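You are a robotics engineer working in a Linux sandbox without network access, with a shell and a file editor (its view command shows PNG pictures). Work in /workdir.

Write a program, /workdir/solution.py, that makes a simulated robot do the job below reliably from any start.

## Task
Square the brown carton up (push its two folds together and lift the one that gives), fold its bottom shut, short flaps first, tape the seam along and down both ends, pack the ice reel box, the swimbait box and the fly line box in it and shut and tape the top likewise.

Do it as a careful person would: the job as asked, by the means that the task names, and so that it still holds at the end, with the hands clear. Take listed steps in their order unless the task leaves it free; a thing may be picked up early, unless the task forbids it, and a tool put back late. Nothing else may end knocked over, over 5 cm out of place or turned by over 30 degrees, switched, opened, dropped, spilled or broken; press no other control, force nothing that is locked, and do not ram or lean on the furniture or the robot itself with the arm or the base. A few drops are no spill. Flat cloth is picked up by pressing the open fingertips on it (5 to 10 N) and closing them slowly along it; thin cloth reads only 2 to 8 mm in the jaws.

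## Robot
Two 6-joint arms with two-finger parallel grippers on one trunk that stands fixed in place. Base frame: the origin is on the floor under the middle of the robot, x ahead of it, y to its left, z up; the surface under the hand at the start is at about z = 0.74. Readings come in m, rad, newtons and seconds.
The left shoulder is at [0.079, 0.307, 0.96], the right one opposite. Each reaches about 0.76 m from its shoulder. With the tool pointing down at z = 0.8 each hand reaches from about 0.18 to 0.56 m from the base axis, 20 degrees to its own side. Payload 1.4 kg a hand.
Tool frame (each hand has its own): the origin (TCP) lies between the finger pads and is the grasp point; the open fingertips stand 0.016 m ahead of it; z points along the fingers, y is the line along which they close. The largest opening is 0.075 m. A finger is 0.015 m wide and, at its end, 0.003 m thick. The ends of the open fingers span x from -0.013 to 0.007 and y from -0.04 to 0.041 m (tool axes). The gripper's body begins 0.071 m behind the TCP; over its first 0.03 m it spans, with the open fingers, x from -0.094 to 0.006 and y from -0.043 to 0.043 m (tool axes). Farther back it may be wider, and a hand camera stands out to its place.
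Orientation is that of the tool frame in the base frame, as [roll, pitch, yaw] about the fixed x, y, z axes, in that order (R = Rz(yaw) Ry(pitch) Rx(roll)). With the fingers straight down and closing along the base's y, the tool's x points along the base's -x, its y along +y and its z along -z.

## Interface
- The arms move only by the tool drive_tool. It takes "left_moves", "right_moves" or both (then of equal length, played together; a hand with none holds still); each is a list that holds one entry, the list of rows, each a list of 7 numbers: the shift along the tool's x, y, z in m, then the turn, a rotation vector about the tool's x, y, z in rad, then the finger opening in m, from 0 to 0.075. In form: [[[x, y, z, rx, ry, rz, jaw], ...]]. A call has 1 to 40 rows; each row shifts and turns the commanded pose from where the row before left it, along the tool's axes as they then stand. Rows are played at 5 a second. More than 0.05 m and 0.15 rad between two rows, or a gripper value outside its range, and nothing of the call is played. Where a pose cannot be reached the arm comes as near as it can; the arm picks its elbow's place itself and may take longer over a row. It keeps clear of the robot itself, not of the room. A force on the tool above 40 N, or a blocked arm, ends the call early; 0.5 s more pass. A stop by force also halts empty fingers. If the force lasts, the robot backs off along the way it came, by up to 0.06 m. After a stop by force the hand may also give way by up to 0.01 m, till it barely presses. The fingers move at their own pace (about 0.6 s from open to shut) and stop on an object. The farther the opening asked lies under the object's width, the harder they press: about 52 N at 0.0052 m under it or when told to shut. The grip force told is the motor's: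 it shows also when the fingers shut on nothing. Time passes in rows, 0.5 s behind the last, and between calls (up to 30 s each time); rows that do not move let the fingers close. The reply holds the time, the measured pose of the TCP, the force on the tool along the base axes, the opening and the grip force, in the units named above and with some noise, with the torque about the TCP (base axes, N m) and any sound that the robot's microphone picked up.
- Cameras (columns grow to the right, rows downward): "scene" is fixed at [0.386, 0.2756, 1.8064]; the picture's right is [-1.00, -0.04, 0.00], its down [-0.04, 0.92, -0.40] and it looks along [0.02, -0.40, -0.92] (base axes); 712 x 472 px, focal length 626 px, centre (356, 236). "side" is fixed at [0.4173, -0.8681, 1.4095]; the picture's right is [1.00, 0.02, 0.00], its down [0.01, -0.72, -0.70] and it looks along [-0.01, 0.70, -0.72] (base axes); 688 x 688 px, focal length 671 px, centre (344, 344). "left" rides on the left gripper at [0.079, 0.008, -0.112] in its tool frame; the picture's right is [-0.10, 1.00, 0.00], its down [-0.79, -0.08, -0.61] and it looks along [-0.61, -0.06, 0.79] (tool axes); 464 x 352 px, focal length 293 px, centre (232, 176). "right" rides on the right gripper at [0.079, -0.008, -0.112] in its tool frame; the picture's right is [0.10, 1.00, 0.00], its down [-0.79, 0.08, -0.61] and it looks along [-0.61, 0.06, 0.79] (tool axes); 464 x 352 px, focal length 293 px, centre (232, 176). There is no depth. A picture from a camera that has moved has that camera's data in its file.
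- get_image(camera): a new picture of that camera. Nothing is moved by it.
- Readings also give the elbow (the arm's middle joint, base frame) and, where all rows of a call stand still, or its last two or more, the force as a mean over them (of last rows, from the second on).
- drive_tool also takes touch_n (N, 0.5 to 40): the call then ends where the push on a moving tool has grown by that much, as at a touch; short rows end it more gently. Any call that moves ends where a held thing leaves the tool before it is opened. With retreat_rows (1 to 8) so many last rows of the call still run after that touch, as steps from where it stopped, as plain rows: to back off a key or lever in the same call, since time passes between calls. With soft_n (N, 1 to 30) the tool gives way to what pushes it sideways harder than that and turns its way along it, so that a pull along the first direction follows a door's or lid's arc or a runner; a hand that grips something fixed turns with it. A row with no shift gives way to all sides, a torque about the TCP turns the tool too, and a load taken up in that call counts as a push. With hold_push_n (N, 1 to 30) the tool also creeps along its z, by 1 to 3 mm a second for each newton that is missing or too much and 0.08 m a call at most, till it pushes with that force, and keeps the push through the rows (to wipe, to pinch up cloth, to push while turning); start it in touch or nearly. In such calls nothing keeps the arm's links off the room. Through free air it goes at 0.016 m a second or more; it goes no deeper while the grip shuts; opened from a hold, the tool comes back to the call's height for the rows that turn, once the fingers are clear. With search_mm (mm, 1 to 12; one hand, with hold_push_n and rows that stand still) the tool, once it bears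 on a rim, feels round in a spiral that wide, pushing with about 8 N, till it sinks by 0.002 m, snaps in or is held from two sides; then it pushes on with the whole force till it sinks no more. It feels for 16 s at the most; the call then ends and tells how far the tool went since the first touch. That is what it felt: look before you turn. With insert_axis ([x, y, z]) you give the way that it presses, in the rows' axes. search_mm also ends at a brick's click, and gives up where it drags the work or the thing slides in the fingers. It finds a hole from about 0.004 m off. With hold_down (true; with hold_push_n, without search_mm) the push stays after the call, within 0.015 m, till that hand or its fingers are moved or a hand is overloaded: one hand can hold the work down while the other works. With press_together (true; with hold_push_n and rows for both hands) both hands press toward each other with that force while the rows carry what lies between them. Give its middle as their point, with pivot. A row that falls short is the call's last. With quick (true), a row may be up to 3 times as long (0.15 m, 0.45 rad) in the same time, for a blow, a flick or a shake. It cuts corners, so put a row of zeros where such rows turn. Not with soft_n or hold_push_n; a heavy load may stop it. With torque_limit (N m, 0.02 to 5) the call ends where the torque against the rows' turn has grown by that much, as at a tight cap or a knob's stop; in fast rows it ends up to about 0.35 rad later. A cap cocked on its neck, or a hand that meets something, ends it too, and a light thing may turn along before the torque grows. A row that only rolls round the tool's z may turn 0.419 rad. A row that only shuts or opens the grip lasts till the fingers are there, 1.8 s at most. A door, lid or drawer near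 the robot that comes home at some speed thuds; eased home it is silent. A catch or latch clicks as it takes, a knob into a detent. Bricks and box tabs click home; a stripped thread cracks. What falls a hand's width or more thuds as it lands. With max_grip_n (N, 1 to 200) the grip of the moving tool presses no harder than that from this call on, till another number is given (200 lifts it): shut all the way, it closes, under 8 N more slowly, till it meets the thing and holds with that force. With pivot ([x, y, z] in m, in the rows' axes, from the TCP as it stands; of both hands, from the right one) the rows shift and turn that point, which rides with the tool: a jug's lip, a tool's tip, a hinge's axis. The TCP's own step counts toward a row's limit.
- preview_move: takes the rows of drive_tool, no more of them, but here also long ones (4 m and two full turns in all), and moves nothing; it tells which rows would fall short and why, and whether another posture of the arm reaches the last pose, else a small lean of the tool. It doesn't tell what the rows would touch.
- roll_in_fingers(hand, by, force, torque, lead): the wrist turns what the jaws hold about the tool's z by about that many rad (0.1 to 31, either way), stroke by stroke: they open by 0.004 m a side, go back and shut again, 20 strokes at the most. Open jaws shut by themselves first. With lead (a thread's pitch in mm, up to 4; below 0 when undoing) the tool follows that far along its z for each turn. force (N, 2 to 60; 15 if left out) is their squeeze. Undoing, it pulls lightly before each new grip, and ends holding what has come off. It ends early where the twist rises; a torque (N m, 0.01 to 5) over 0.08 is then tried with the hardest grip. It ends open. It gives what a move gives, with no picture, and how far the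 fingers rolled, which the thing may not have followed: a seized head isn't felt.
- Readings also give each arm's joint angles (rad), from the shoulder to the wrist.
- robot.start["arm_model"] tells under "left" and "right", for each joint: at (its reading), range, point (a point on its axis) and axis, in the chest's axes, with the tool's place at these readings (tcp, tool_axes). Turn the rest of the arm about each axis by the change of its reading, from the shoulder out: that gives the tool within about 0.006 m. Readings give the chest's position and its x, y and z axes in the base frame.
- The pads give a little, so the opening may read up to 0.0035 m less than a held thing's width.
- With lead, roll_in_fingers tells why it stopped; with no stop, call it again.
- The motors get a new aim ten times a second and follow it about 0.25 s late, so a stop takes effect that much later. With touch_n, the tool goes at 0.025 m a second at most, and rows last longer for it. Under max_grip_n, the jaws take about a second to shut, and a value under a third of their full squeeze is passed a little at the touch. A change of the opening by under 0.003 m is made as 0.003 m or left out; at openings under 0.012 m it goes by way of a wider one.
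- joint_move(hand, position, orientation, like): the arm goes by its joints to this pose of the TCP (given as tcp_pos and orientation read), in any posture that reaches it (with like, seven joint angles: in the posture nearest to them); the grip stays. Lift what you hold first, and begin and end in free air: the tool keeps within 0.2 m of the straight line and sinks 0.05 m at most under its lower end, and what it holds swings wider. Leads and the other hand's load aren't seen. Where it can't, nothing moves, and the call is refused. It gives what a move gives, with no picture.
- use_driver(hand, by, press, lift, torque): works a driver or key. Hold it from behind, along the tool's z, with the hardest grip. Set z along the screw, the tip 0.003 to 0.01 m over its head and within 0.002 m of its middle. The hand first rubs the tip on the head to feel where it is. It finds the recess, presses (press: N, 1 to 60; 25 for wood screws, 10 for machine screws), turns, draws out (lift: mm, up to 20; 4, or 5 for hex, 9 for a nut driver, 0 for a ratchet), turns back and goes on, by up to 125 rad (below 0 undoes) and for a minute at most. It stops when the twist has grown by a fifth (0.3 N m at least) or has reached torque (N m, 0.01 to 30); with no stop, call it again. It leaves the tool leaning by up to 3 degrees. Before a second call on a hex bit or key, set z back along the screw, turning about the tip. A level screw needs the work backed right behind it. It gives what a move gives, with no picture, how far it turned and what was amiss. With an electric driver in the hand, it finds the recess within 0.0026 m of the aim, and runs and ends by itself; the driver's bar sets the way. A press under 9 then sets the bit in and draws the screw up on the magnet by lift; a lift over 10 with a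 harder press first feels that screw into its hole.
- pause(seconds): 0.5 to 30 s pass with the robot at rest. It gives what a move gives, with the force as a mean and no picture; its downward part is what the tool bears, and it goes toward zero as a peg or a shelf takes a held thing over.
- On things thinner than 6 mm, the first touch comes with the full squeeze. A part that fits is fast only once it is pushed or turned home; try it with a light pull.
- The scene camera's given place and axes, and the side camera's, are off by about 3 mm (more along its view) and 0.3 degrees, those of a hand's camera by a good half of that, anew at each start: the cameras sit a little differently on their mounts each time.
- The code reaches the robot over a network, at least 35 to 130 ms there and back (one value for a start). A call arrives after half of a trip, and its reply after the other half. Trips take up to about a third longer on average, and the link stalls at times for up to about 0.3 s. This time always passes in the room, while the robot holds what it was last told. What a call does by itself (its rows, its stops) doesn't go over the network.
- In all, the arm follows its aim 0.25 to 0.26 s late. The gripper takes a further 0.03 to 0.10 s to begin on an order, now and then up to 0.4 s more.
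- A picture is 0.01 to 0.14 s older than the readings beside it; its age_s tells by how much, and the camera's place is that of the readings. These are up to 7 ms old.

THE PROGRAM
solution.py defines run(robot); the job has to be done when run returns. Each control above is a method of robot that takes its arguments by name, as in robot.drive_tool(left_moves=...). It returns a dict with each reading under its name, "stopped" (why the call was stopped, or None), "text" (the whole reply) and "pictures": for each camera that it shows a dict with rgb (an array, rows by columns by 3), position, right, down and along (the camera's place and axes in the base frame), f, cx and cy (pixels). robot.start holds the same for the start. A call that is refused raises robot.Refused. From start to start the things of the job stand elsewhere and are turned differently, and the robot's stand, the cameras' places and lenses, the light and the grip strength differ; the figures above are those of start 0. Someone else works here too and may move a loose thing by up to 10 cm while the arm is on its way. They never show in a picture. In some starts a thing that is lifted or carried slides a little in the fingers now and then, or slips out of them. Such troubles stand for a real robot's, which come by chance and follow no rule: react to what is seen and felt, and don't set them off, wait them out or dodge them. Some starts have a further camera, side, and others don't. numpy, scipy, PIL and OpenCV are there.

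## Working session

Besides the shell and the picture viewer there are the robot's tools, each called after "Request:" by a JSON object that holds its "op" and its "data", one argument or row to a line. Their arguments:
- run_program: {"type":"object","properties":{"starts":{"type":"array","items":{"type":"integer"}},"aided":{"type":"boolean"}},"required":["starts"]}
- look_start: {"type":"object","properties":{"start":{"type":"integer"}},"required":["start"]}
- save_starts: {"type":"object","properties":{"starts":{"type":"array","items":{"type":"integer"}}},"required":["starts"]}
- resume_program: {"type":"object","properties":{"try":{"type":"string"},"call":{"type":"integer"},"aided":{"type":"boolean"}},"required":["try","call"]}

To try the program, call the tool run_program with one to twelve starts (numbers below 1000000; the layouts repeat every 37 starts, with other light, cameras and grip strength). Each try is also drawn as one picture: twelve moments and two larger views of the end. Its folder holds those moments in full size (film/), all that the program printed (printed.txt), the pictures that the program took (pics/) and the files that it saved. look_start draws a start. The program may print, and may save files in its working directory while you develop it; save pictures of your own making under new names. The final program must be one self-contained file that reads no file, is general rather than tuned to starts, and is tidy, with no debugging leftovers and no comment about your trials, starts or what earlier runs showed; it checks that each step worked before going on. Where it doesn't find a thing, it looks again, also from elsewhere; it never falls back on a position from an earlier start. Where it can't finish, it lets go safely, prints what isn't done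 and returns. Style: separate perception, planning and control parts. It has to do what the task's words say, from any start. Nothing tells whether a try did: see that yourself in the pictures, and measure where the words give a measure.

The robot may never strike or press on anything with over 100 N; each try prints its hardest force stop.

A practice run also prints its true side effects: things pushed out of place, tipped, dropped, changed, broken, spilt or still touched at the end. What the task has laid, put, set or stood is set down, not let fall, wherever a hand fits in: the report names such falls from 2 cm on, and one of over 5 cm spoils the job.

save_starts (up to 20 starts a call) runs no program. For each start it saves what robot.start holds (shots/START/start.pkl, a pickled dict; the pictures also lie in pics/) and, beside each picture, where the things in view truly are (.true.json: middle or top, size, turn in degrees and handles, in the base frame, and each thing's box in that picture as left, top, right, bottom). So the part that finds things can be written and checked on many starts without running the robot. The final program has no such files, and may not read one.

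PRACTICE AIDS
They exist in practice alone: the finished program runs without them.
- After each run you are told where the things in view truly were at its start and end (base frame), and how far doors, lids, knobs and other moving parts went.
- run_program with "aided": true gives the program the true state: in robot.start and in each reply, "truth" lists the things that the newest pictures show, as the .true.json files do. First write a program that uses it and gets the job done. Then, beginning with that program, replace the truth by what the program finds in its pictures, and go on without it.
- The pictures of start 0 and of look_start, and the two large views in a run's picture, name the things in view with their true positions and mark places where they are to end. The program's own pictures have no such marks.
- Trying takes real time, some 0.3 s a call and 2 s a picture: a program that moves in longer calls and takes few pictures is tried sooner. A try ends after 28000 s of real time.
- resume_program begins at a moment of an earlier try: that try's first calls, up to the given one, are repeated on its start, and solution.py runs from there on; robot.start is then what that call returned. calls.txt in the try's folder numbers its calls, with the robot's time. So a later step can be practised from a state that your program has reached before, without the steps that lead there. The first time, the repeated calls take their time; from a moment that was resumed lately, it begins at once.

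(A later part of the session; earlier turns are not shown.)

```bash
cd /workdir; cat src/60_rig.py src/62_lookout.py
```

```text
# ----------------------------------------------------------------------------------------------
# Control: the arms
# ----------------------------------------------------------------------------------------------

ROW_TIME, MOST_ROWS = 0.2, 40


def thinned(start, path, shift, turn):
    """Few of a way's poses, with about this shift or turn between them."""
    poses = np.array([start, *path])
    distance, angle = gap(poses[:-1], poses[1:])
    cost = np.append(0, np.cumsum(np.maximum(np.maximum(distance / shift, angle / turn), 1e-6)))
    places = np.interp(np.linspace(0, cost[-1], int(np.ceil(1.05 * cost[-1])) + 1)[1:], cost, np.arange(len(poses)))
    return [between(poses[k], poses[k + 1], place - k)
            for place, k in zip(places, np.minimum(places.astype(int), len(poses) - 2))]


class Rig:
    """The robot, driven by the true poses of its hands."""

    def __init__(self, robot, scene):
        self.robot, self.scene, self.reading = robot, scene, robot.start
        self.calibration = Calibration(robot.start)
        self.sent = {hand: read_pose(robot.start, hand) for hand in HANDS}
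        self.openings = dict.fromkeys(HANDS, OPEN)
        self.held, self.fallen, self.heard = {}, set(), []
        eyes = [picture["position"] for camera, picture in robot.start["pictures"].items() if camera not in HANDS]
        self.rests = {hand: plan_rest(hand, eyes) for hand in HANDS}

    def at(self, hand):
        return self.calibration.true(hand, read_pose(self.reading, hand))

    def gap(self, hand):
        return self.reading[hand + "_finger_gap"]

    def force(self, hand):
        return np.array(self.reading[hand + "_contact_force"])

    def load(self, hand):
        if hand in self.held:
            name, grip = self.held[hand]
            return self.scene.things[name].load(grip)

    def balls(self, hand):
        return arm_balls(hand, self.at(hand), self.gap(hand), self.load(hand))

    def view(self, camera, picture=None):
        picture = picture or self.robot.get_image(camera=camera)["pictures"][camera]
        return View(camera, picture, self.calibration, [arm_balls(h, self.at(h), self.gap(h)) for h in HANDS])

    def bearing(self, hand, tools):
        """The poses to aim at, so that a heavy load does not pull the hand down from these."""
        name, grip = self.held.get(hand, (None, None))
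        return pressing(hand, tools, GUN_WEIGHT * Z, apply(inverse(grip), GUN_WEIGHT_POINT)) if name == GUN else tools

    def follow(self, paths, speed=0.1, spin=0.6, still=0, **options):
        """Move hands together through equally many poses each. Gives whether a wanted touch has ended the move."""
        aims = {hand: np.concatenate([[self.sent[hand]], self.calibration.read(hand, self.bearing(hand, np.array(path)))])
                for hand, path in paths.items()}
        distance, angle = np.max([gap(path[:-1], path[1:]) for path in aims.values()], axis=0)
        counts = np.ceil(np.maximum(distance / speed, angle / spin) / ROW_TIME - 0.02).astype(int)
        steps = [(k, (n + 1) / count) for k, count in enumerate(counts) for n in range(count)]
        steps += [(len(counts) - 1, 1)] * max(still, not steps)
        for first in range(0, len(steps), MOST_ROWS):
            moves = {}
            for hand, path in aims.items():
                rows = []
                for k, share in steps[first:first + MOST_ROWS]:
                    aim = between(path[k], path[k + 1], share)
                    step, self.sent[hand] = inverse(self.sent[hand]) @ aim, aim
                    rows.append([float(value) for value in (*step[:3, 3], *rotvec_of(step), self.openings[hand])])
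                moves[hand + "_moves"] = [rows]
            trouble = self.call(self.robot.drive_tool, **moves, **options)
            if trouble:
                self.sent.update({hand: read_pose(self.reading, hand) for hand in paths})
                if "touch_n" in options and "as was asked" in trouble:
                    return True
                raise Mishap(trouble)
        return False

    def call(self, control, **arguments):
        """Gives what has cut the call short, if anything."""
        try:
            self.reading = control(**arguments)
        except self.robot.Refused as refusal:
            return "refused: " + str(refusal)
        lines, trouble = self.reading["text"].split("\n"), self.reading["stopped"]
        self.heard += [sound for line in lines if line.startswith("heard") for sound in re.findall(r"\w+", line)]
        if trouble:
            self.sent = {hand: read_pose(self.reading, hand) for hand in HANDS}
        for hand, (name, grip) in list(self.held.items()):
            thing, frame = self.scene.things[name], self.at(hand) @ inverse(grip)
            if self.gap(hand) < 0.012 or f"({hand} hand): the held thing left" in str(trouble):
                self.fallen.add(self.release(hand))
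                frame, trouble = thing.resting(frame), f"the {name} has slipped out of the fingers"
            self.scene.put(at(thing, frame))
        return trouble or next((line for line in lines if "out of reach" in line), None)

    def hold(self, hand, name, grip, tool):
        """Note that a hand has taken a thing with its tool at a pose, and give the pose at which the thing lay."""
        self.held[hand] = name, grip
        self.fallen.discard(name)
        return tool @ inverse(grip)

    def release(self, hand):
        """Note that a hand carries its load no longer, and give the load's name."""
        return self.held.pop(hand)[0]

    def play(self, *strokes, **manner):
        return self.follow({stroke.hand: stroke.aims() for stroke in strokes}, **manner)

    def pause(self, seconds):
        if trouble := self.call(self.robot.pause, seconds=seconds):
            raise Mishap(trouble)

    def set_fingers(self, hand, opening, force=200, rows=4):
        self.openings[hand] = opening
        trouble = self.call(self.robot.drive_tool, max_grip_n=force,
                            **{hand + "_moves": [[[0.0] * 6 + [float(opening)]] * rows]})
        if trouble and "left the tool" not in trouble:
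            raise Mishap(trouble)

    def rooms(self, hand, opening):
        """The clearances of an arm from each thing, the table and the robot, as a function of its tool's poses."""
        load, other = self.load(hand), self.balls(OTHER[hand])
        scene = self.scene.without(*[name for name, _ in self.held.values()])
        groups = [scene.blocks(*set(scene.things) - {name}) for name in scene.things] + [[TABLE_BLOCK]]
        groups += [scene.carton.blocks()] if CARTON in scene.things else []

        def rooms(tools):
            balls = arm_balls(hand, tools, opening, load)
            return np.stack([*(clearance(balls, group) for group in groups), own_room(balls), spacing(balls, other) - 0.03], -1)

        return rooms

    def travel(self, hand, goal, opening=None):
        """Take a hand through free air to a pose; the other arm makes way if it has to."""
        opening = self.openings[hand] if opening is None else opening
        self.make_way(hand, [goal])
        rooms = self.rooms(hand, self.gap(hand) if hand in self.held else max(opening, self.gap(hand)))
        path = free_path(hand, self.at(hand), goal, rooms)
        if path is None:
            raise Mishap(f"the {hand} arm finds no free way")
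        self.openings[hand] = opening
        speed, spin = (0.16, 0.55) if hand in self.held else (0.24, 0.72)
        self.follow({hand: thinned(self.at(hand), path, speed * ROW_TIME, spin * ROW_TIME)}, speed, spin, still=1)
        distance, angle = gap(self.sent[hand], read_pose(self.reading, hand))
        if hand not in self.held and (distance > 0.004 or angle > 2 * DEG):
            self.sent[hand] = read_pose(self.reading, hand)
            self.follow({hand: [goal]}, still=1)

    def make_way(self, hand, tools):
        """Draw the other arm back if it is idle and near any of these poses."""
        other = OTHER[hand]
        near = spacing(arm_balls(hand, np.array(tools), OPEN, self.load(hand)), self.balls(other)).min() < 0.06
        if near and other not in self.held and not self.resting(other):
            self.rest(other)

    def resting(self, hand):
        return gap(self.at(hand), self.rests[hand])[0] < 0.03

    def rest(self, *hands):
        for hand in hands:
            if not self.resting(hand):
                self.travel(hand, self.rests[hand])

    def withdraw(self):
        """Stop pressing with both hands at once, and back each out of whatever it has stopped in."""
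        self.follow({hand: [self.at(hand)] for hand in HANDS}, 0.06)
        scene = self.scene.without(*[name for name, _ in self.held.values()])
        for hand in HANDS:
            if hand not in self.held and self.reading[hand + "_gripper_force"] > 2 and self.gap(hand) > BOARD / 3:
                self.set_fingers(hand, min(self.gap(hand) + 0.025, OPEN))
        for hand in sorted(HANDS, key=lambda hand: hand not in self.held):
            if self.rooms(hand, self.gap(hand))(self.at(hand)).min() < 0.02:
                way = plan_withdrawal(scene, hand, self.at(hand), self.gap(hand), self.balls(OTHER[hand]), self.load(hand))
                self.follow({hand: [way]}, 0.06)


# ----------------------------------------------------------------------------------------------
# Control: taking pictures and keeping the scene up to date
# ----------------------------------------------------------------------------------------------

SEARCH_SPOTS = (("right", 0.43, -0.5), ("left", 0.45, 0.2), ("left", 0.62, 0.1), ("right", 0.45, -0.2),
                ("left", 0.3, 0.1), ("right", 0.3, -0.45), ("left", 0.45, 0.38), ("right", 0.55, -0.62),
                ("right", 0.65, -0.2))
SURE, FAIR, FEW_POINTS, BARE, STAYS_SHUT = 0.7, 0.35, 25, 0.05, 66 * DEG


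class Lookout:
    def __init__(self, rig):
        self.rig, self.scene = rig, rig.scene
        self.fixed = [camera for camera in rig.calibration.cameras if camera not in HANDS]

    def views(self, *hands):
        """New pictures from the fixed cameras and from these hands where they are."""
        return [self.rig.view(camera) for camera in self.fixed + list(hands)]

    def look(self, hand, points, **wishes):
        """Take a hand's camera to where it sees the points."""
        rig = self.rig
        rig.travel(hand, plan_look(self.scene, hand, rig.calibration.mounts[hand], rig.at(hand), rig.balls(OTHER[hand]),
                                   points, **wishes))
        return rig.view(hand)

    def look_over(self, hand, x, y):
        return self.look(hand, np.column_stack(grid(x + vec(-0.12, 0, 0.12), y + vec(-0.13, 0, 0.13), [TABLE])),
                         distance=0.4)

    def survey(self):
        """Calibrate hands and cameras on the flat carton, and find everything."""
        rig, scene = self.rig, self.scene
        scene.put(at(Thing(LEAFLET, {}, [Block(pose((0.8, -0.1, 0.88)), (0.56, 1.0, 0.3))]), pose()))
        views = [rig.view(camera, picture) for camera, picture in rig.reading["pictures"].items()]
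        rig.rest(*HANDS)
        views += self.views()
        flat = Carton(frame=lying(upright(TABLE * Z, -SHUT), FLAT))
        for spots in np.array_split(np.arange(len(SEARCH_SPOTS)), 4):
            views += [self.look_over(*SEARCH_SPOTS[k]) for k in spots[:2]]
            rough = [view for view in views if view.camera not in HANDS]
            fits = [refined(rough, guess, TRUNK) for guess in guesses(views, flat, [flat.frame[:3, :3]])]
            scene.put(best_fit(fits).thing)
            for hand in HANDS:
                rig.rest(OTHER[hand])
                earlier = []
                for _ in range(5):
                    views.append(self.look(hand, scene.carton.hull().rim(0, 0.13), unlike=earlier, distance=0.36))
                    earlier.append(rig.at(hand))
            rig.rest(*HANDS)
            if rig.calibration.fit(views, scene.carton, TRUNK + PLINTHS).share > FAIR:
                break
        else:
            raise Stuck(f"the {CARTON} is nowhere to be seen")
        scene.put(right_way_round(views, scene.carton))
        scene.table = find_table(views)
        del scene.things[LEAFLET]
        for thing in [leaflet(), tape_gun(), *map(item, ITEMS)]:
            scene.put(self.search([thing], [np.eye(3)], views))

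    def search(self, shapes, attitudes, views):
        """Find a thing anywhere; where these views don't show it, look from elsewhere."""
        name = shapes[0].name
        for hand, x, y in [(None, 0, 0), ("neither", 0, 0), *SEARCH_SPOTS]:
            if hand == "neither":
                self.rig.rest(*HANDS)
                views = [view for view in views if view.camera in HANDS] + self.views()
            elif hand in self.rig.held:
                continue
            elif hand:
                views = views + [self.look_over(hand, x, y)]
            fit = best_fit(find(views, shape, attitudes, self.scene.hiding(name)) for shape in shapes)
            if fit.hits >= FEW_POINTS and fit.share >= FAIR * (0.6 if name == LEAFLET else 1):
                return fit.thing
        raise Stuck(f"the {name} is nowhere to be seen")

    def glance(self, name, views, *other_shapes):
        """Correct a thing's pose by these views. Gives False if they show that it is gone."""
        shapes, hiding = [self.scene.things[name], *other_shapes], self.scene.hiding(name)
        fit = best_fit(refined(views, shape, hiding) for shape in shapes)
        if fit.shown < FEW_POINTS:
            return True
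        if fit.share < SURE:
            fit = best_fit([fit] + [find(views, shape, [shape.frame[:3, :3]], hiding) for shape in shapes])
        if fit.share >= FAIR:
            self.scene.put(nearest_twin(fit.thing, shapes[0].frame))
        return fit.share >= FAIR

    def locate(self, name, views, *other_shapes):
        """Correct a thing's pose by these views, or find it anew if it is not there."""
        if not self.glance(name, views, *other_shapes):
            self.find_anew(name, views, *other_shapes)
        return self.scene.things[name]

    def find_anew(self, name, views, *other_shapes):
        thing = self.scene.things[name]
        self.scene.put(nearest_twin(self.search([thing, *other_shapes], resting_attitudes(thing), views), thing.frame))

    def inspect(self, name, hands=None, *other_shapes):
        """Locate a thing with a hand's camera brought to look at it."""
        shapes = (self.scene.things[name], *other_shapes) if other_shapes else ()
        self.glance(name, self.views(), *other_shapes)
        thing = self.scene.things[name]
        points = apply(thing.frame, thing.corners())
        hands = hands or [max(set(HANDS) - set(self.rig.held), key=lambda hand: SIDE[hand] * points[:, 1].mean())]
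        return self.locate(name, [self.look(hand, points) for hand in hands] + self.views(), *shapes)

    def inspect_load(self, hand, from_aside=False):
        """Find out how a thing sits in a hand's fingers; from aside, the other hand's camera sees how it is tilted."""
        rig, (name, _), other = self.rig, self.rig.held[hand], OTHER[hand]
        thing, tool, aside = self.scene.things[name], rig.at(hand), []
        if from_aside:
            aside = [self.look(other, apply(thing.frame, thing.solids[0].corners()), distance=0.28,
                               facing=tool[:3, 1] * np.sign(tool[:3, 1] @ (ARM_BASE[other] - tool[:3, 3])))]
            aside[0].doubt = 0.02
        fit = refined(aside + self.views(hand), thing, self.scene.hiding(name), NARROWING, tool)
        if fit.share < (FAIR + SURE) / 2:
            raise Mishap(f"the {name} has shifted in the fingers")
        self.scene.put(fit.thing)
        rig.held[hand] = name, inverse(fit.thing.frame) @ tool
        return rig.held[hand][1]

    def inspect_flaps(self, hand, flaps=(), angle=0):
        """Locate the standing carton and read its upper flaps, of which this hand may have folded some to an angle."""
        scene, before = self.scene, self.scene.carton.upper
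        self.glance(CARTON, self.views(hand), scene.carton.folded(flaps, angle))
        scene.put(scene.carton.changed(upper=before))
        frame = scene.carton.rightward().frame
        points = apply(frame, np.column_stack(grid((-0.11, 0, 0.11), (-0.07, 0.07), [LID])))
        views = [self.look(eye, points, facing=unit(Z - 0.7 * SIDE[eye] * frame[:3, 0]), distance=0.27)
                 for eye in (hand, OTHER[hand]) if eye not in self.rig.held] + self.views()
        carton = self.locate(CARTON, views, scene.carton.folded(flaps, angle))
        open_to_view = SHORTS + LONGS if carton.upper[list(LONGS)].max() < 20 * DEG else LONGS
        self.read_flaps(views, flaps, [index for index in open_to_view if index not in flaps])

    def read_flaps(self, views, flaps, untouched=()):
        """Read the angles of some upper flaps, and check those of untouched ones. Gives the least of the former."""
        carton, hiding = self.scene.carton, self.scene.hiding(CARTON)
        for index in (*flaps, *untouched):
            carton = with_flap_read(views, carton, index, hiding, 7.0 if index in untouched else 2.0)
        self.scene.put(refined(views, carton, hiding, NARROWING[2:]).thing)
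        return self.scene.carton.upper[list(flaps)].min(initial=np.pi)

    def relocate_carton(self, views, closely):
        """Find the carton after a move that was cut short; one that lies may have opened or fallen flat."""
        carton = self.scene.carton
        others = []
        if not carton.stands() and max(*carton.upper, *carton.lower) < 20 * DEG:
            others = [Carton(opened - SHUT, frame=lying(carton.place(), opened)) for opened in (FLAT, 45 * DEG, 85 * DEG)]
        carton = self.locate(CARTON, views, *others)
        if closely and carton.stands():
            self.inspect_flaps("right")
        elif closely:
            self.inspect(CARTON)

    def sees_inside(self, hand, name):
        """Whether a box shows within the open carton, from where the hand is or else from right above."""
        carton, (colour, _) = self.scene.carton, ITEMS[name]
        if not carton.stands() or carton.lower.min() < 80 * DEG:
            return False
        points = apply(carton.frame, np.column_stack(grid(np.arange(-9, 10) / 100, np.arange(-6, 7) / 100, [0])))

        def shows(view):
            view.chroma -= TINT_IN_CARTON
            return np.sum(view.clear_to(points, carton.blocks()) & (sample(view.like(colour), view.project(points)) > 0.5)) > 8

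        return shows(self.rig.view(hand)) or any(
            shows(self.look(hand, points[::7], facing=unit(Z + 0.3 * carton.frame[:3, :3] @ side))) for side in SIDES)

    def inspect_tape(self):
        """Whether the long flaps stay shut, and tape lies along the seam and down both ends."""
        self.rig.rest(*HANDS)
        carton, views = self.scene.carton, self.views()
        for hand, end in (("right", X), ("left", -X)):
            points = apply(carton.frame, [ON_END * end + LID * Z, ON_END * end - 0.01 * Z, LID * Z])
            views.append(self.look(hand, points, facing=carton.frame[:3, :3] @ unit(end + 0.2 * Z), distance=0.26))
        self.locate(CARTON, views)
        if self.read_flaps(views, LONGS) < STAYS_SHUT:
            self.inspect_flaps("right", LONGS, SHUT)
        if self.scene.carton.upper[list(LONGS)].min() < STAYS_SHUT:
            return False
        self.scene.put(self.scene.carton.folded(range(4), SHUT))
        return not np.any(tape_contrasts(views, self.scene.carton) < BARE)
```

```bash
cd /workdir; cat src/32_finding.py src/43_plan_flat.py
```

```text
# ----------------------------------------------------------------------------------------------
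# Perception: calibration, and finding the things
# ----------------------------------------------------------------------------------------------

JOINT_DOUBT = vec(0.5, 1.0, 1.0, 2.0, 2.0, 3.0) * DEG
BASE_DOUBT, BASE_LEAN = vec(0.003, 0.003, 0.002, 0.3 * DEG, 0.45 * DEG, 0.1 * DEG), -0.7 * DEG * Y
MOUNT_DOUBT = vec(*[0.0018] * 3, *[0.2 * DEG] * 3)
FIXED_DOUBT = vec(0.003, 0.003, 0.006, *[0.3 * DEG] * 3)
PLACE_DOUBT = vec(0.03, 0.03, 0.3)
GRIP_DOUBT = vec(0.008, 0.001, 0.008, 0.5 * DEG, 8 * DEG, 0.5 * DEG)
NARROWING = (0.024, 0.012, 0.006, 0.003, 0.003)


def read_pose(reading, hand):
    return pose(reading[hand + "_tcp_pos"], Rotation.from_euler("xyz", reading[hand + "_orientation"]).as_matrix())


def nudged(frame, values):
    """A pose slid along the table and turned about its own place."""
    return shifted(turned(frame, values[2] * Z, frame[:3, 3]), (values[0], values[1], 0))


class Calibration:
    """What lies between the told poses of hands and cameras and the true ones.

    Each joint reads a little off. The readings are made good for the fingertips in front of the shoulder,
    which acts as a shift of the arm's base.
    """

    def __init__(self, start):
        self.cameras = list(start["pictures"])
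        self.mounts = {hand: inverse(read_pose(start, hand)) @ camera_frame(start["pictures"][hand]) for hand in HANDS}
        self.doubt = np.concatenate([JOINT_DOUBT, BASE_DOUBT] * 2
                                    + [MOUNT_DOUBT if camera in HANDS else FIXED_DOUBT for camera in self.cameras])
        self.take(np.zeros(len(self.doubt)))

    def take(self, values):
        self.values, self.offsets, self.bases = values, {}, {}
        for hand, (offsets, base) in zip(HANDS, values[:24].reshape(2, 2, 6)):
            home = pose(ARM_BASE[hand] + (0.31, 0, -0.1), rot(np.pi * Y))
            shift = base[:3] + (bent(hand, home, 0) - bent(hand, home, offsets))[:3, 3]
            self.offsets[hand], self.bases[hand] = offsets, shifted(turned(pose(), BASE_LEAN + base[3:], home[:3, 3]), shift)
            ARM_ERRORS[hand] = self.bases[hand], offsets + sag(hand, home)

    def bent(self, hand, tool, sense):
        return bent(hand, tool, sense * (self.offsets[hand] + sag(hand, tool))) @ inverse(bent(hand, tool, 0)) @ tool

    def true(self, hand, read):
        return self.bases[hand] @ self.bent(hand, read, 1)

    def read(self, hand, true):
        return self.bent(hand, inverse(self.bases[hand]) @ true, -1)

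    def camera(self, camera, given):
        if camera in HANDS:
            given = self.true(camera, given @ inverse(self.mounts[camera])) @ self.mounts[camera]
        error = self.values[24:].reshape(-1, 6)[self.cameras.index(camera)]
        return given @ pose(error[:3], rot(error[3:]))

    def fit(self, views, carton, hiding):
        """Fit all errors, and the carton's place, to its outline in many views."""
        start, count = carton.frame, len(self.values)
        spread = np.concatenate([self.doubt, PLACE_DOUBT / 3, np.full(2 * len(views), 0.001)])
        values = np.zeros(len(spread))

        def misses(trial):
            self.take(trial[:count])
            carton.frame = nudged(start, trial[count:count + 3])
            for view in views:
                view.frame = self.camera(view.camera, view.given)
            blocks = carton.blocks()
            return np.concatenate([line.misses(blocks) for line in lines])

        for within in (0.036, 0.03) + NARROWING:
            lines = [Outline(view, carton.blocks(), hiding).search("card", within) for view in views]
            drifts = block_diag(*[line.normals for line in lines])
            values = adjust(misses, 0.15 * np.concatenate([line.weights for line in lines]), values, spread, within / 3, drifts)
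            left_over = misses(values)
        return Fit(carton, *agreement(lines, left_over))


class Fit:
    """A thing as fitted to some views: how many points of its outline they show, and what share lie on edges."""

    def __init__(self, thing, hits, shown):
        self.thing, self.hits, self.shown, self.share = thing, hits, shown, hits / max(shown, 1)
        self.merit = hits * self.share


def best_fit(fits):
    return max(fits, key=lambda fit: fit.merit)


def at(thing, frame):
    twin = copy.copy(thing)
    twin.frame = frame
    return twin


def variants(thing, holder=None):
    """The thing as a function of the values that pictures can correct, and how far each may be off."""
    if holder is not None:
        seat = inverse(holder) @ thing.frame
        return lambda values: at(thing, holder @ pose(values[:3], rot(values[3:6])) @ seat), GRIP_DOUBT
    if not isinstance(thing, Carton) or thing.is_flat():
        return lambda values: at(thing, nudged(thing.frame, values)), PLACE_DOUBT

    unbent, braced = np.abs(thing.upper) < 12 * DEG, max(*thing.upper[:2], *thing.lower[:2]) > 80 * DEG
    lean, upper = thing.lean * (not braced), thing.upper * ~unbent

    def shape(values):
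        carton = thing.changed(lean=lean + values[3], upper=upper + values[4:])
        return at(carton, carton.resting(nudged(thing.frame, values)))

    loose = np.select([unbent, np.abs(upper - SHUT) < 12 * DEG], [2, 1], 8) if thing.stands() else np.ones(4)
    return shape, np.concatenate([PLACE_DOUBT, np.append(2 if braced else 5 if thing.stands() else 20, loose) * DEG])


def refined(views, thing, hiding, narrowing=NARROWING, holder=None):
    """Fit a thing to the views from nearby: on the table, or in the fingers of a tool at the holder's pose.

    No camera is known exactly, so each view may drift a little across its line of sight.
    """
    shape, own_spread = variants(thing, holder)
    count, spread = len(own_spread), np.append(own_spread, np.repeat([view.doubt for view in views], 2))
    values = np.zeros(len(spread))
    (colour, _), = thing.parts.items()

    def seen(trial):
        variant = shape(trial[:count])
        return moved(variant.frame, variant.parts[colour])

    def misses(trial):
        blocks = seen(trial)
        return np.concatenate([line.misses(blocks) for line in lines])

    for within in narrowing:
        blocks, screens = seen(values), moved(shape(values[:count]).frame, thing.screens)
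        lines = [Outline(view, blocks, hiding + screens).search(colour, within, drift)
                 for view, drift in zip(views, values[count:].reshape(-1, 2))]
        drifts = block_diag(*[line.normals for line in lines])
        values = adjust(misses, 0.15 * np.concatenate([line.weights for line in lines]), values, spread, within / 3, drifts)
    return Fit(shape(values[:count]), *agreement(lines, misses(values) + drifts @ values[count:]))


def board_edges(boards):
    """Points along the side edges and the far edge of boards, the direction that leaves the board there, and its normal."""
    across, along = np.linspace(-0.92, 0.92, 12), np.linspace(-0.3, 0.9, 5)
    points = np.vstack([X + across[:, None] * Y] + [along[:, None] * X + side * Y for side in (-1, 1)])
    outward = np.repeat([X, -Y, Y], [len(across), len(along), len(along)], axis=0)
    return (np.array([apply(board.frame, points * board.half) for board in boards]),
            np.array([outward @ board.frame[:3, :3].T for board in boards]),
            np.array([[board.frame[:3, 2]] for board in boards]))


def edge_evidence(view, points, outward, normals, hiding):
    """How plainly card ends at each of these points: from a little below zero to one; zero out of sight or edge-on."""
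    contrast = 0
    for offset in (0.003, 0.006):
        inside, outside = (view.project(points + sense * offset * outward) for sense in (-1, 1))
        shade = np.log(sample(view.light, inside) / sample(view.light, outside))
        card = sample(view.like("card"), inside)
        contrast += card * np.minimum(2.5 * np.abs(shade) + 1 - sample(view.like("card"), outside), 1) - 0.3 * (1 - card)
    seen = view.clear_to(points - 0.004 * outward, hiding) * view.clear_to(points + 0.006 * outward, ())
    return (contrast / 2 - 0.15) * seen * np.minimum(4 * np.abs(dot(unit(points - view.frame[:3, 3]), normals)), 1)


def with_flap_read(views, carton, index, hiding, trust=2.0):
    """The carton with an upper flap at the angle at which it explains most edges that nothing else explains.

    Trust is the evidence that it takes to move the flap far from its supposed angle.
    """
    angles = np.arange(-10, 121 if index in SHORTS else 91, 2) * DEG
    flaps = moved(carton.seat(index), [flap(SIDES[index], angle) for angle in angles])
    others = carton.without_flap(index)
    own, rest = board_edges(flaps), board_edges([board for board in others if board.half[0] < FLAP / 1.9])
    score = -trust * np.minimum(np.abs(angles - carton.upper[index]), 1)
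    for view in views:
        weight = 1 if view.camera in HANDS else 0.5
        score += weight * edge_evidence(view, *own, hiding + others).sum(axis=1)
        taken = np.maximum(edge_evidence(view, *rest, hiding + others), 0)
        score -= [weight * np.sum(taken * board.hides(view.frame[:3, 3], rest[0] - 0.004 * rest[1])) for board in flaps]
    return carton.folded([index], angles[np.argmax(ndimage.gaussian_filter1d(score, 1))])


def tape_contrasts(views, carton):
    """For spots along the seam and down both ends, how much the middle differs from the card on both sides of it."""
    tracks = [(np.linspace(-0.09, 0.09, 10)[:, None] * X + LID * Z, Z)]
    tracks += [(end * OUTSIDE[0] / 2 + vec(0.04, 0.03, 0.02)[:, None] * Z, end) for end in (X, -X)]
    across, contrasts = vec(-0.05, -0.044, -0.009, -0.005, 0.005, 0.009, 0.044, 0.05)[:, None] * Y, []
    for spots, face in tracks:
        points, seen = apply(carton.frame, spots[:, None] + across), []
        for view in views:
            looks = np.dstack([sample(view.chroma, view.project(points)), 0.5 * np.log(sample(view.light, view.project(points)))])
            clear = view.clear_to(points, ()) & (unit(view.frame[:3, 3] - points) @ carton.frame[:3, :3] @ face > 0.25)
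            sides = [np.where(clear[:, side].all(axis=1) & clear[:, 2:6].all(axis=1),
                              np.linalg.norm(np.median(looks[:, 2:6], axis=1) - looks[:, side].mean(axis=1), axis=1), np.nan)
                     for side in (slice(0, 2), slice(6, 8))]
            seen.append(np.fmin(*sides))
        contrasts.append(np.fmax.reduce(seen))
    return np.concatenate(contrasts)


def likeliest(views, thing, frames, inset, pitch, count=1):
    """Those of many poses at which the thing's edges lie best within its colour."""
    (colour, blocks), = thing.parts.items()
    points = np.vstack([block.rim(inset, pitch) for block in blocks])
    points = points[np.unique(np.rint(points / (0.7 * pitch)), axis=0, return_index=True)[1]]
    votes = [(view, view.free * np.minimum(2.5 * cv2.blur(view.like(colour), (3, 3)) - 1, 1)) for view in views]
    scores = np.concatenate([sum(view.lookup(vote, view.project(apply(part, points))).sum(axis=-1) for view, vote in votes)
                             for part in np.array_split(frames, len(frames) // 2000 + 1)])
    chosen = []
    for _ in range(count):
        chosen.append(frames[scores.argmax()])
        distance, angle = gap(frames, chosen[-1])
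        scores[(distance < 0.04) & (angle < 25 * DEG)] = -np.inf
    return chosen


def scattered(frame, spots, turns):
    """A pose moved to each spot on the table and turned by each angle."""
    spot, turn = grid(np.arange(len(spots)), turns)
    return upright(np.column_stack([spots[spot], np.full(len(spot), frame[2, 3])]), turn) @ pose(axes=frame[:3, :3])


def spots_in(xs, ys, pitch):
    return np.column_stack(grid(np.arange(*xs, pitch), np.arange(*ys, pitch)))


def spots_with(views, colour, height, count):
    """The spots above the table at which the views agree best on this colour."""
    spots = spots_in((0.1, 0.9), (-0.85, 0.6), 0.008)
    points = np.column_stack([spots, np.full(len(spots), height)])
    votes = sum(view.lookup(view.free * (cv2.blur(view.like(colour), (5, 5)) - 0.2), view.project(points))
                for view in views)
    best = np.argsort(-votes)[:count]
    return spots[best[votes[best] > 0.2]]


def guesses(views, thing, attitudes):
    """A few likely poses of a thing anywhere on the table, resting in one of these attitudes."""
    (colour, blocks), = thing.parts.items()
    found = []
    for axes in attitudes:
        frame = thing.resting(pose(axes=axes))
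        if colour == "card":
            frames = scattered(frame, spots_in((0.2, 0.66), (-0.5, 0.3), 0.015), np.arange(-90, 90, 6) * DEG)
            found += likeliest(views, thing, frames, 0.008, 0.06, count=3)
        elif colour == "paper":
            frames = scattered(frame, spots_in((0.45, 0.9), (-0.45, 0.2), 0.012), np.arange(-28, 29, 4) * DEG)
            found += likeliest(views, thing, frames, 0.007, 0.03, count=3)
        elif len(spots := spots_with(views, colour, TABLE + 0.03, 150)):
            frames = scattered(frame, spots, np.arange(0, 360, 10) * DEG)
            frames = shifted(frames, (frames[:, :3, 3] - apply(frames, blocks[0].frame[:3, 3])) * (1, 1, 0))
            found += likeliest(views, thing, frames, 0.004, 0.012, count=3)
    return [at(thing, frame) for frame in found]


def roll_evidence(views, gun):
    """How much of the place of the gun's roll has the colours of tape and hub."""
    points = apply(gun.frame, ROLL + 0.045 * swung(X, Y, np.arange(12) * np.pi / 6))
    return np.mean([sample(np.maximum(view.like("tape"), view.like("red")), view.project(points)) * view.clear_to(points, ())
                    for view in views])


def find(views, thing, attitudes, hiding):
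    """The best fit of a thing anywhere on the table."""
    fits = [refined(views, guess, hiding, NARROWING[thing.name in ITEMS:]) for guess in guesses(views, thing, attitudes)]
    for fit in fits if thing.name == GUN else ():
        fit.merit *= roll_evidence(views, fit.thing)
    return best_fit(fits or [Fit(thing, 0, 0)])


def resting_attitudes(thing):
    """The ways in which a thing may lie on the table."""
    if thing.name in ITEMS:
        return [np.eye(3), rot(SHUT * X), rot(SHUT * Y)]
    if thing.name == GUN:
        return [np.eye(3), rot(np.pi * X), *GUN_ON_EDGE]
    if thing.is_flat():
        return [thing.frame[:3, :3]]
    return [np.eye(3), rot(SHUT * X), rot(np.pi * X)]


def nearest_twin(thing, frame):
    """Of a thing's poses that look alike, the one that is turned least from this frame."""
    if thing.name == GUN or gap(thing.frame, frame)[1] < SHUT:
        return thing
    twin = at(thing, nudged(thing.frame, (0, 0, np.pi)))
    if thing.name == CARTON and not thing.is_flat():
        twin = thing.half_turned()
    return min(thing, twin, key=lambda other: gap(other.frame, frame)[1])


def right_way_round(views, carton):
    """The flat carton or its half turn, whichever has the slots of its upper layer on dark lines."""
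    def darkness(twin):
        along, end, across = grid(np.linspace(0.065, 0.115, 8), [-1, 1], np.linspace(-0.012, 0.012, 17))
        points = apply(twin.place(), np.column_stack([0.04 + across, end * along, np.full(len(end), 0.01)]))
        total = 0
        for view in views:
            light = sample(view.light, view.project(points)).reshape(-1, 17)
            seen = view.clear_to(points, ()).reshape(-1, 17).all(axis=1)
            total += np.sum(seen * (np.median(light, axis=1) - light.min(axis=1) - 0.2))
        return total

    return max(carton, at(carton, nudged(carton.frame, (0, 0, np.pi))), key=darkness)


def find_table(views):
    """The outline of the part of the table that the views show."""
    xs, ys = np.arange(0.0, 1.0, 0.01), np.arange(-1.0, 0.8, 0.01)
    points = np.column_stack(grid(xs, ys, [TABLE]))
    votes = sum(view.lookup(view.free * (view.like("table") - 0.3), view.project(points)) for view in views)
    patches, count = ndimage.label(ndimage.binary_opening(votes.reshape(len(xs), -1) > 0.2, iterations=2))
    sizes = np.bincount(patches.ravel(), minlength=2)[1:]
    table = np.isin(patches, 1 + np.flatnonzero(sizes > 0.15 * sizes.max())).ravel()
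    return ConvexHull(points[table, :2]).equations if count else None


# ----------------------------------------------------------------------------------------------
# Planning: sliding the flat carton and squaring it up. A place is the middle of the wall that it lies on
# ----------------------------------------------------------------------------------------------

FOLD, SHORT_WALL = INSIDE[0] / 2, INSIDE[1]
FLAT_MIDDLE, FLAT_SIZE = pose((SHORT_WALL / 2, 0, 0.006)), (0.372, 0.255, 0.012)
PAD_EDGE = vec(-0.003, -OPEN / 2, 0.016)
TABLE_FRICTION = 0.38
NOTCH, OVERBENT = 0.008, 136.5 * DEG


def flat_room(scene, places):
    """How far a flat carton at these places is from other things, and its walls from the table's edge."""
    rim = Block(FLAT_MIDDLE, FLAT_SIZE).rim(0, 0.03)
    points = apply(places, rim[rim[:, 2] > 0.006])
    room = clearance(with_radii(points, np.zeros(points.shape[-2])), scene.blocks(CARTON))
    walls = apply(places, np.column_stack(grid((-FOLD, FOLD + SHORT_WALL), (-0.02, 0.02), [0])))
    return room, scene.inland(walls).min(axis=-1)


def lowest_tip(axes):
    return TIP - np.clip(5 * axes[..., 2, :], -1, 1) * (0.008, 0.002, 0)


def pressed_along(hand, axes, spots, push):
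    """A stroke in which the fingertips come down on something, slide it through these spots and let go."""
    pulls = TABLE_FRICTION * push * unit(np.gradient(spots, axis=0) + 1e-9) - push * Z
    spots = np.vstack([spots[0] + 0.03 * Z, spots[0], spots[0], spots, spots[-1], spots[-1], spots[-1] + 0.03 * Z])
    forces = np.vstack([np.zeros((2, 3)), -push * Z, pulls, -push * Z, np.zeros((2, 3))])
    return Stroke(hand, placed(lowest_tip(axes), axes, spots), forces)


def plan_slide(scene, goal):
    """Strokes in which both hands press on top of the carton and slide it toward a pose; and how far it gets."""
    carton, axes, plans = scene.carton, attitudes(range(0, 46, 15), 30), []
    axes, hull, flat = axes[np.abs(axes[:, 2, 0]) < 0.45], carton.hull(), carton.is_flat()
    height = 0.009 if flat else hull.corners()[:, 2].max() - TABLE
    for share, order in itertools.product((1, 0.6, 0.35), (HANDS, HANDS[::-1])):
        way = between(carton.frame, goal, np.linspace(0, share, 9))
        pick, inset = grid(np.arange(len(axes)), vec(0, 0.2))
        trailing = -0.15 * height * unit(way[-1, :3, 3] - way[0, :3, 3] + 1e-9) @ way[0, :3, :3] * (0, 1, 1)
        spots, tools, scores = {}, {}, {}
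        for hand, end in zip(order, (-1, 1)):
            spots[hand] = apply(way, end * (0.8 - inset[:, None]) * hull.half[0] * X + trailing)
            spots[hand][..., 2] = TABLE + height
            tools[hand] = placed(TIP, axes[pick], spots[hand][::4])
            scores[hand] = worth(hand, np.concatenate([tools[hand], shifted(tools[hand][::2], 0.03 * Z)]), 0,
                                 scene.blocks(CARTON)) - inset / 5
            palms = arm_balls(hand, shifted(tools[hand][0], -height * Z), 0)[:, PALM.start:]
            scores[hand] = np.minimum(scores[hand], PER_METRE * clearance(palms, [TABLE_BLOCK]) - 0.08)
        try:
            chosen, score = best_pair(tools, scores, dict.fromkeys(HANDS, 0), "slide the carton")
        except Mishap:
            continue
        strokes = [pressed_along(hand, axes[pick[chosen[hand]]], spots[hand][:, chosen[hand]], 9 if flat else 5)
                   for hand in HANDS]
        plans.append((min(score, 0.2) + 0.15 * share, strokes, way[-1]))
        if score > 0.15:
            break
    if not plans:
        raise NoWay("the arms find no way to slide the carton")
    return max(plans, key=lambda plan: plan[0])[1:]


class Squaring:
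    """The left hand props one fold; a pad of the open right hand pushes the other fold and swings it up and over."""

    def __init__(self, place, opened):
        self.place, self.opened = place, opened
        self.levels = dict.fromkeys(HANDS, 0.0)

    def prop(self, back, height):
        axes = tool_axes(swung(-Z, X, 35 * DEG), -Y)
        return self.place @ placed(TIP, axes, vec(-FOLD - back, 0, self.levels["left"] + height))

    def pad(self, angle, out, up, tilt=20):
        """The pad's edge at an offset from the fold, as that stands with the walls opened by this angle."""
        spot = FOLD * X + SHORT_WALL * swung(X, Z, angle) + vec(out, 0, self.levels["right"] + up)
        return self.place @ placed(PAD_EDGE, tool_axes(swung(-Z, -X, tilt * DEG), -Y), spot)

    def beside(self, height):
        """Both hands a little outside the folds of the flat carton."""
        return {"left": self.prop(0.02, height), "right": self.pad(0, 0.018, height)}

    def lift(self):
        """Both hands' strokes, from beside the folds till the walls stand upright."""
        angles = vec(0, 0, 0, 6, 10, 15, 22, 30, 40, 50, 60, 70, 80, 90) * DEG
        angles = np.maximum(angles, self.opened)
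        squeeze = np.interp(angles / DEG, (6, 10, 15, 22, 30, 50), (26, 14, 6, 4, 2, 0))
        squeeze *= np.append((0, 0.15), np.ones(len(angles) - 2))
        pads = np.array([self.pad(angle, -0.006, NOTCH - SHORT_WALL * np.sin(FLAT)) for angle in angles])
        props = [self.prop(0.02, 0.001), self.prop(0.004, 0.001)] + [self.prop(0.004, 0)] * (len(pads) + 1)
        pads = np.concatenate([[self.pad(angles[0], 0.018, NOTCH - SHORT_WALL * np.sin(FLAT))] * 3, pads])
        squeeze = np.append(np.zeros(3), squeeze)[:, None]
        down = 8 * (np.arange(len(pads)) > 1)[:, None] * Z
        toward = unit(apply(self.place, -FOLD * X) - apply(pads, PAD_EDGE))
        return [Stroke("left", props, 0.85 * squeeze * self.place[:3, 0] - down),
                Stroke("right", pads, squeeze * toward, PAD_EDGE)]

    def steady(self):
        """The right hand takes the upper corner between its fingers."""
        return self.pad(88 * DEG, -0.002, BOARD - 0.024)

    def overbend(self):
        """The creases spring back, so the corner is taken far beyond upright."""
        return [self.pad(angle, -0.002, BOARD - 0.012, 8) for angle in np.linspace(93 * DEG, OVERBENT, 8)]

    def release(self):
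        back = [self.pad(angle * DEG, -0.002, BOARD - 0.009, 8) for angle in (135, 120, 105, 95, 85, 75)]
        return back + [self.pad(75 * DEG, 0.01, 0.04, 8)]

    def worth(self, blocks):
        """The worth of squaring at each of a stack of places."""
        left = [self.prop(0.02, 0.004), self.prop(0.06, 0.12)]
        right = [self.pad(0, 0.018, 0.004), self.pad(SHUT, 0, 0), self.pad(OVERBENT, 0, 0, 8)]
        return worth("right", right, OPEN, blocks, score=worth("left", left, 0, blocks))
```

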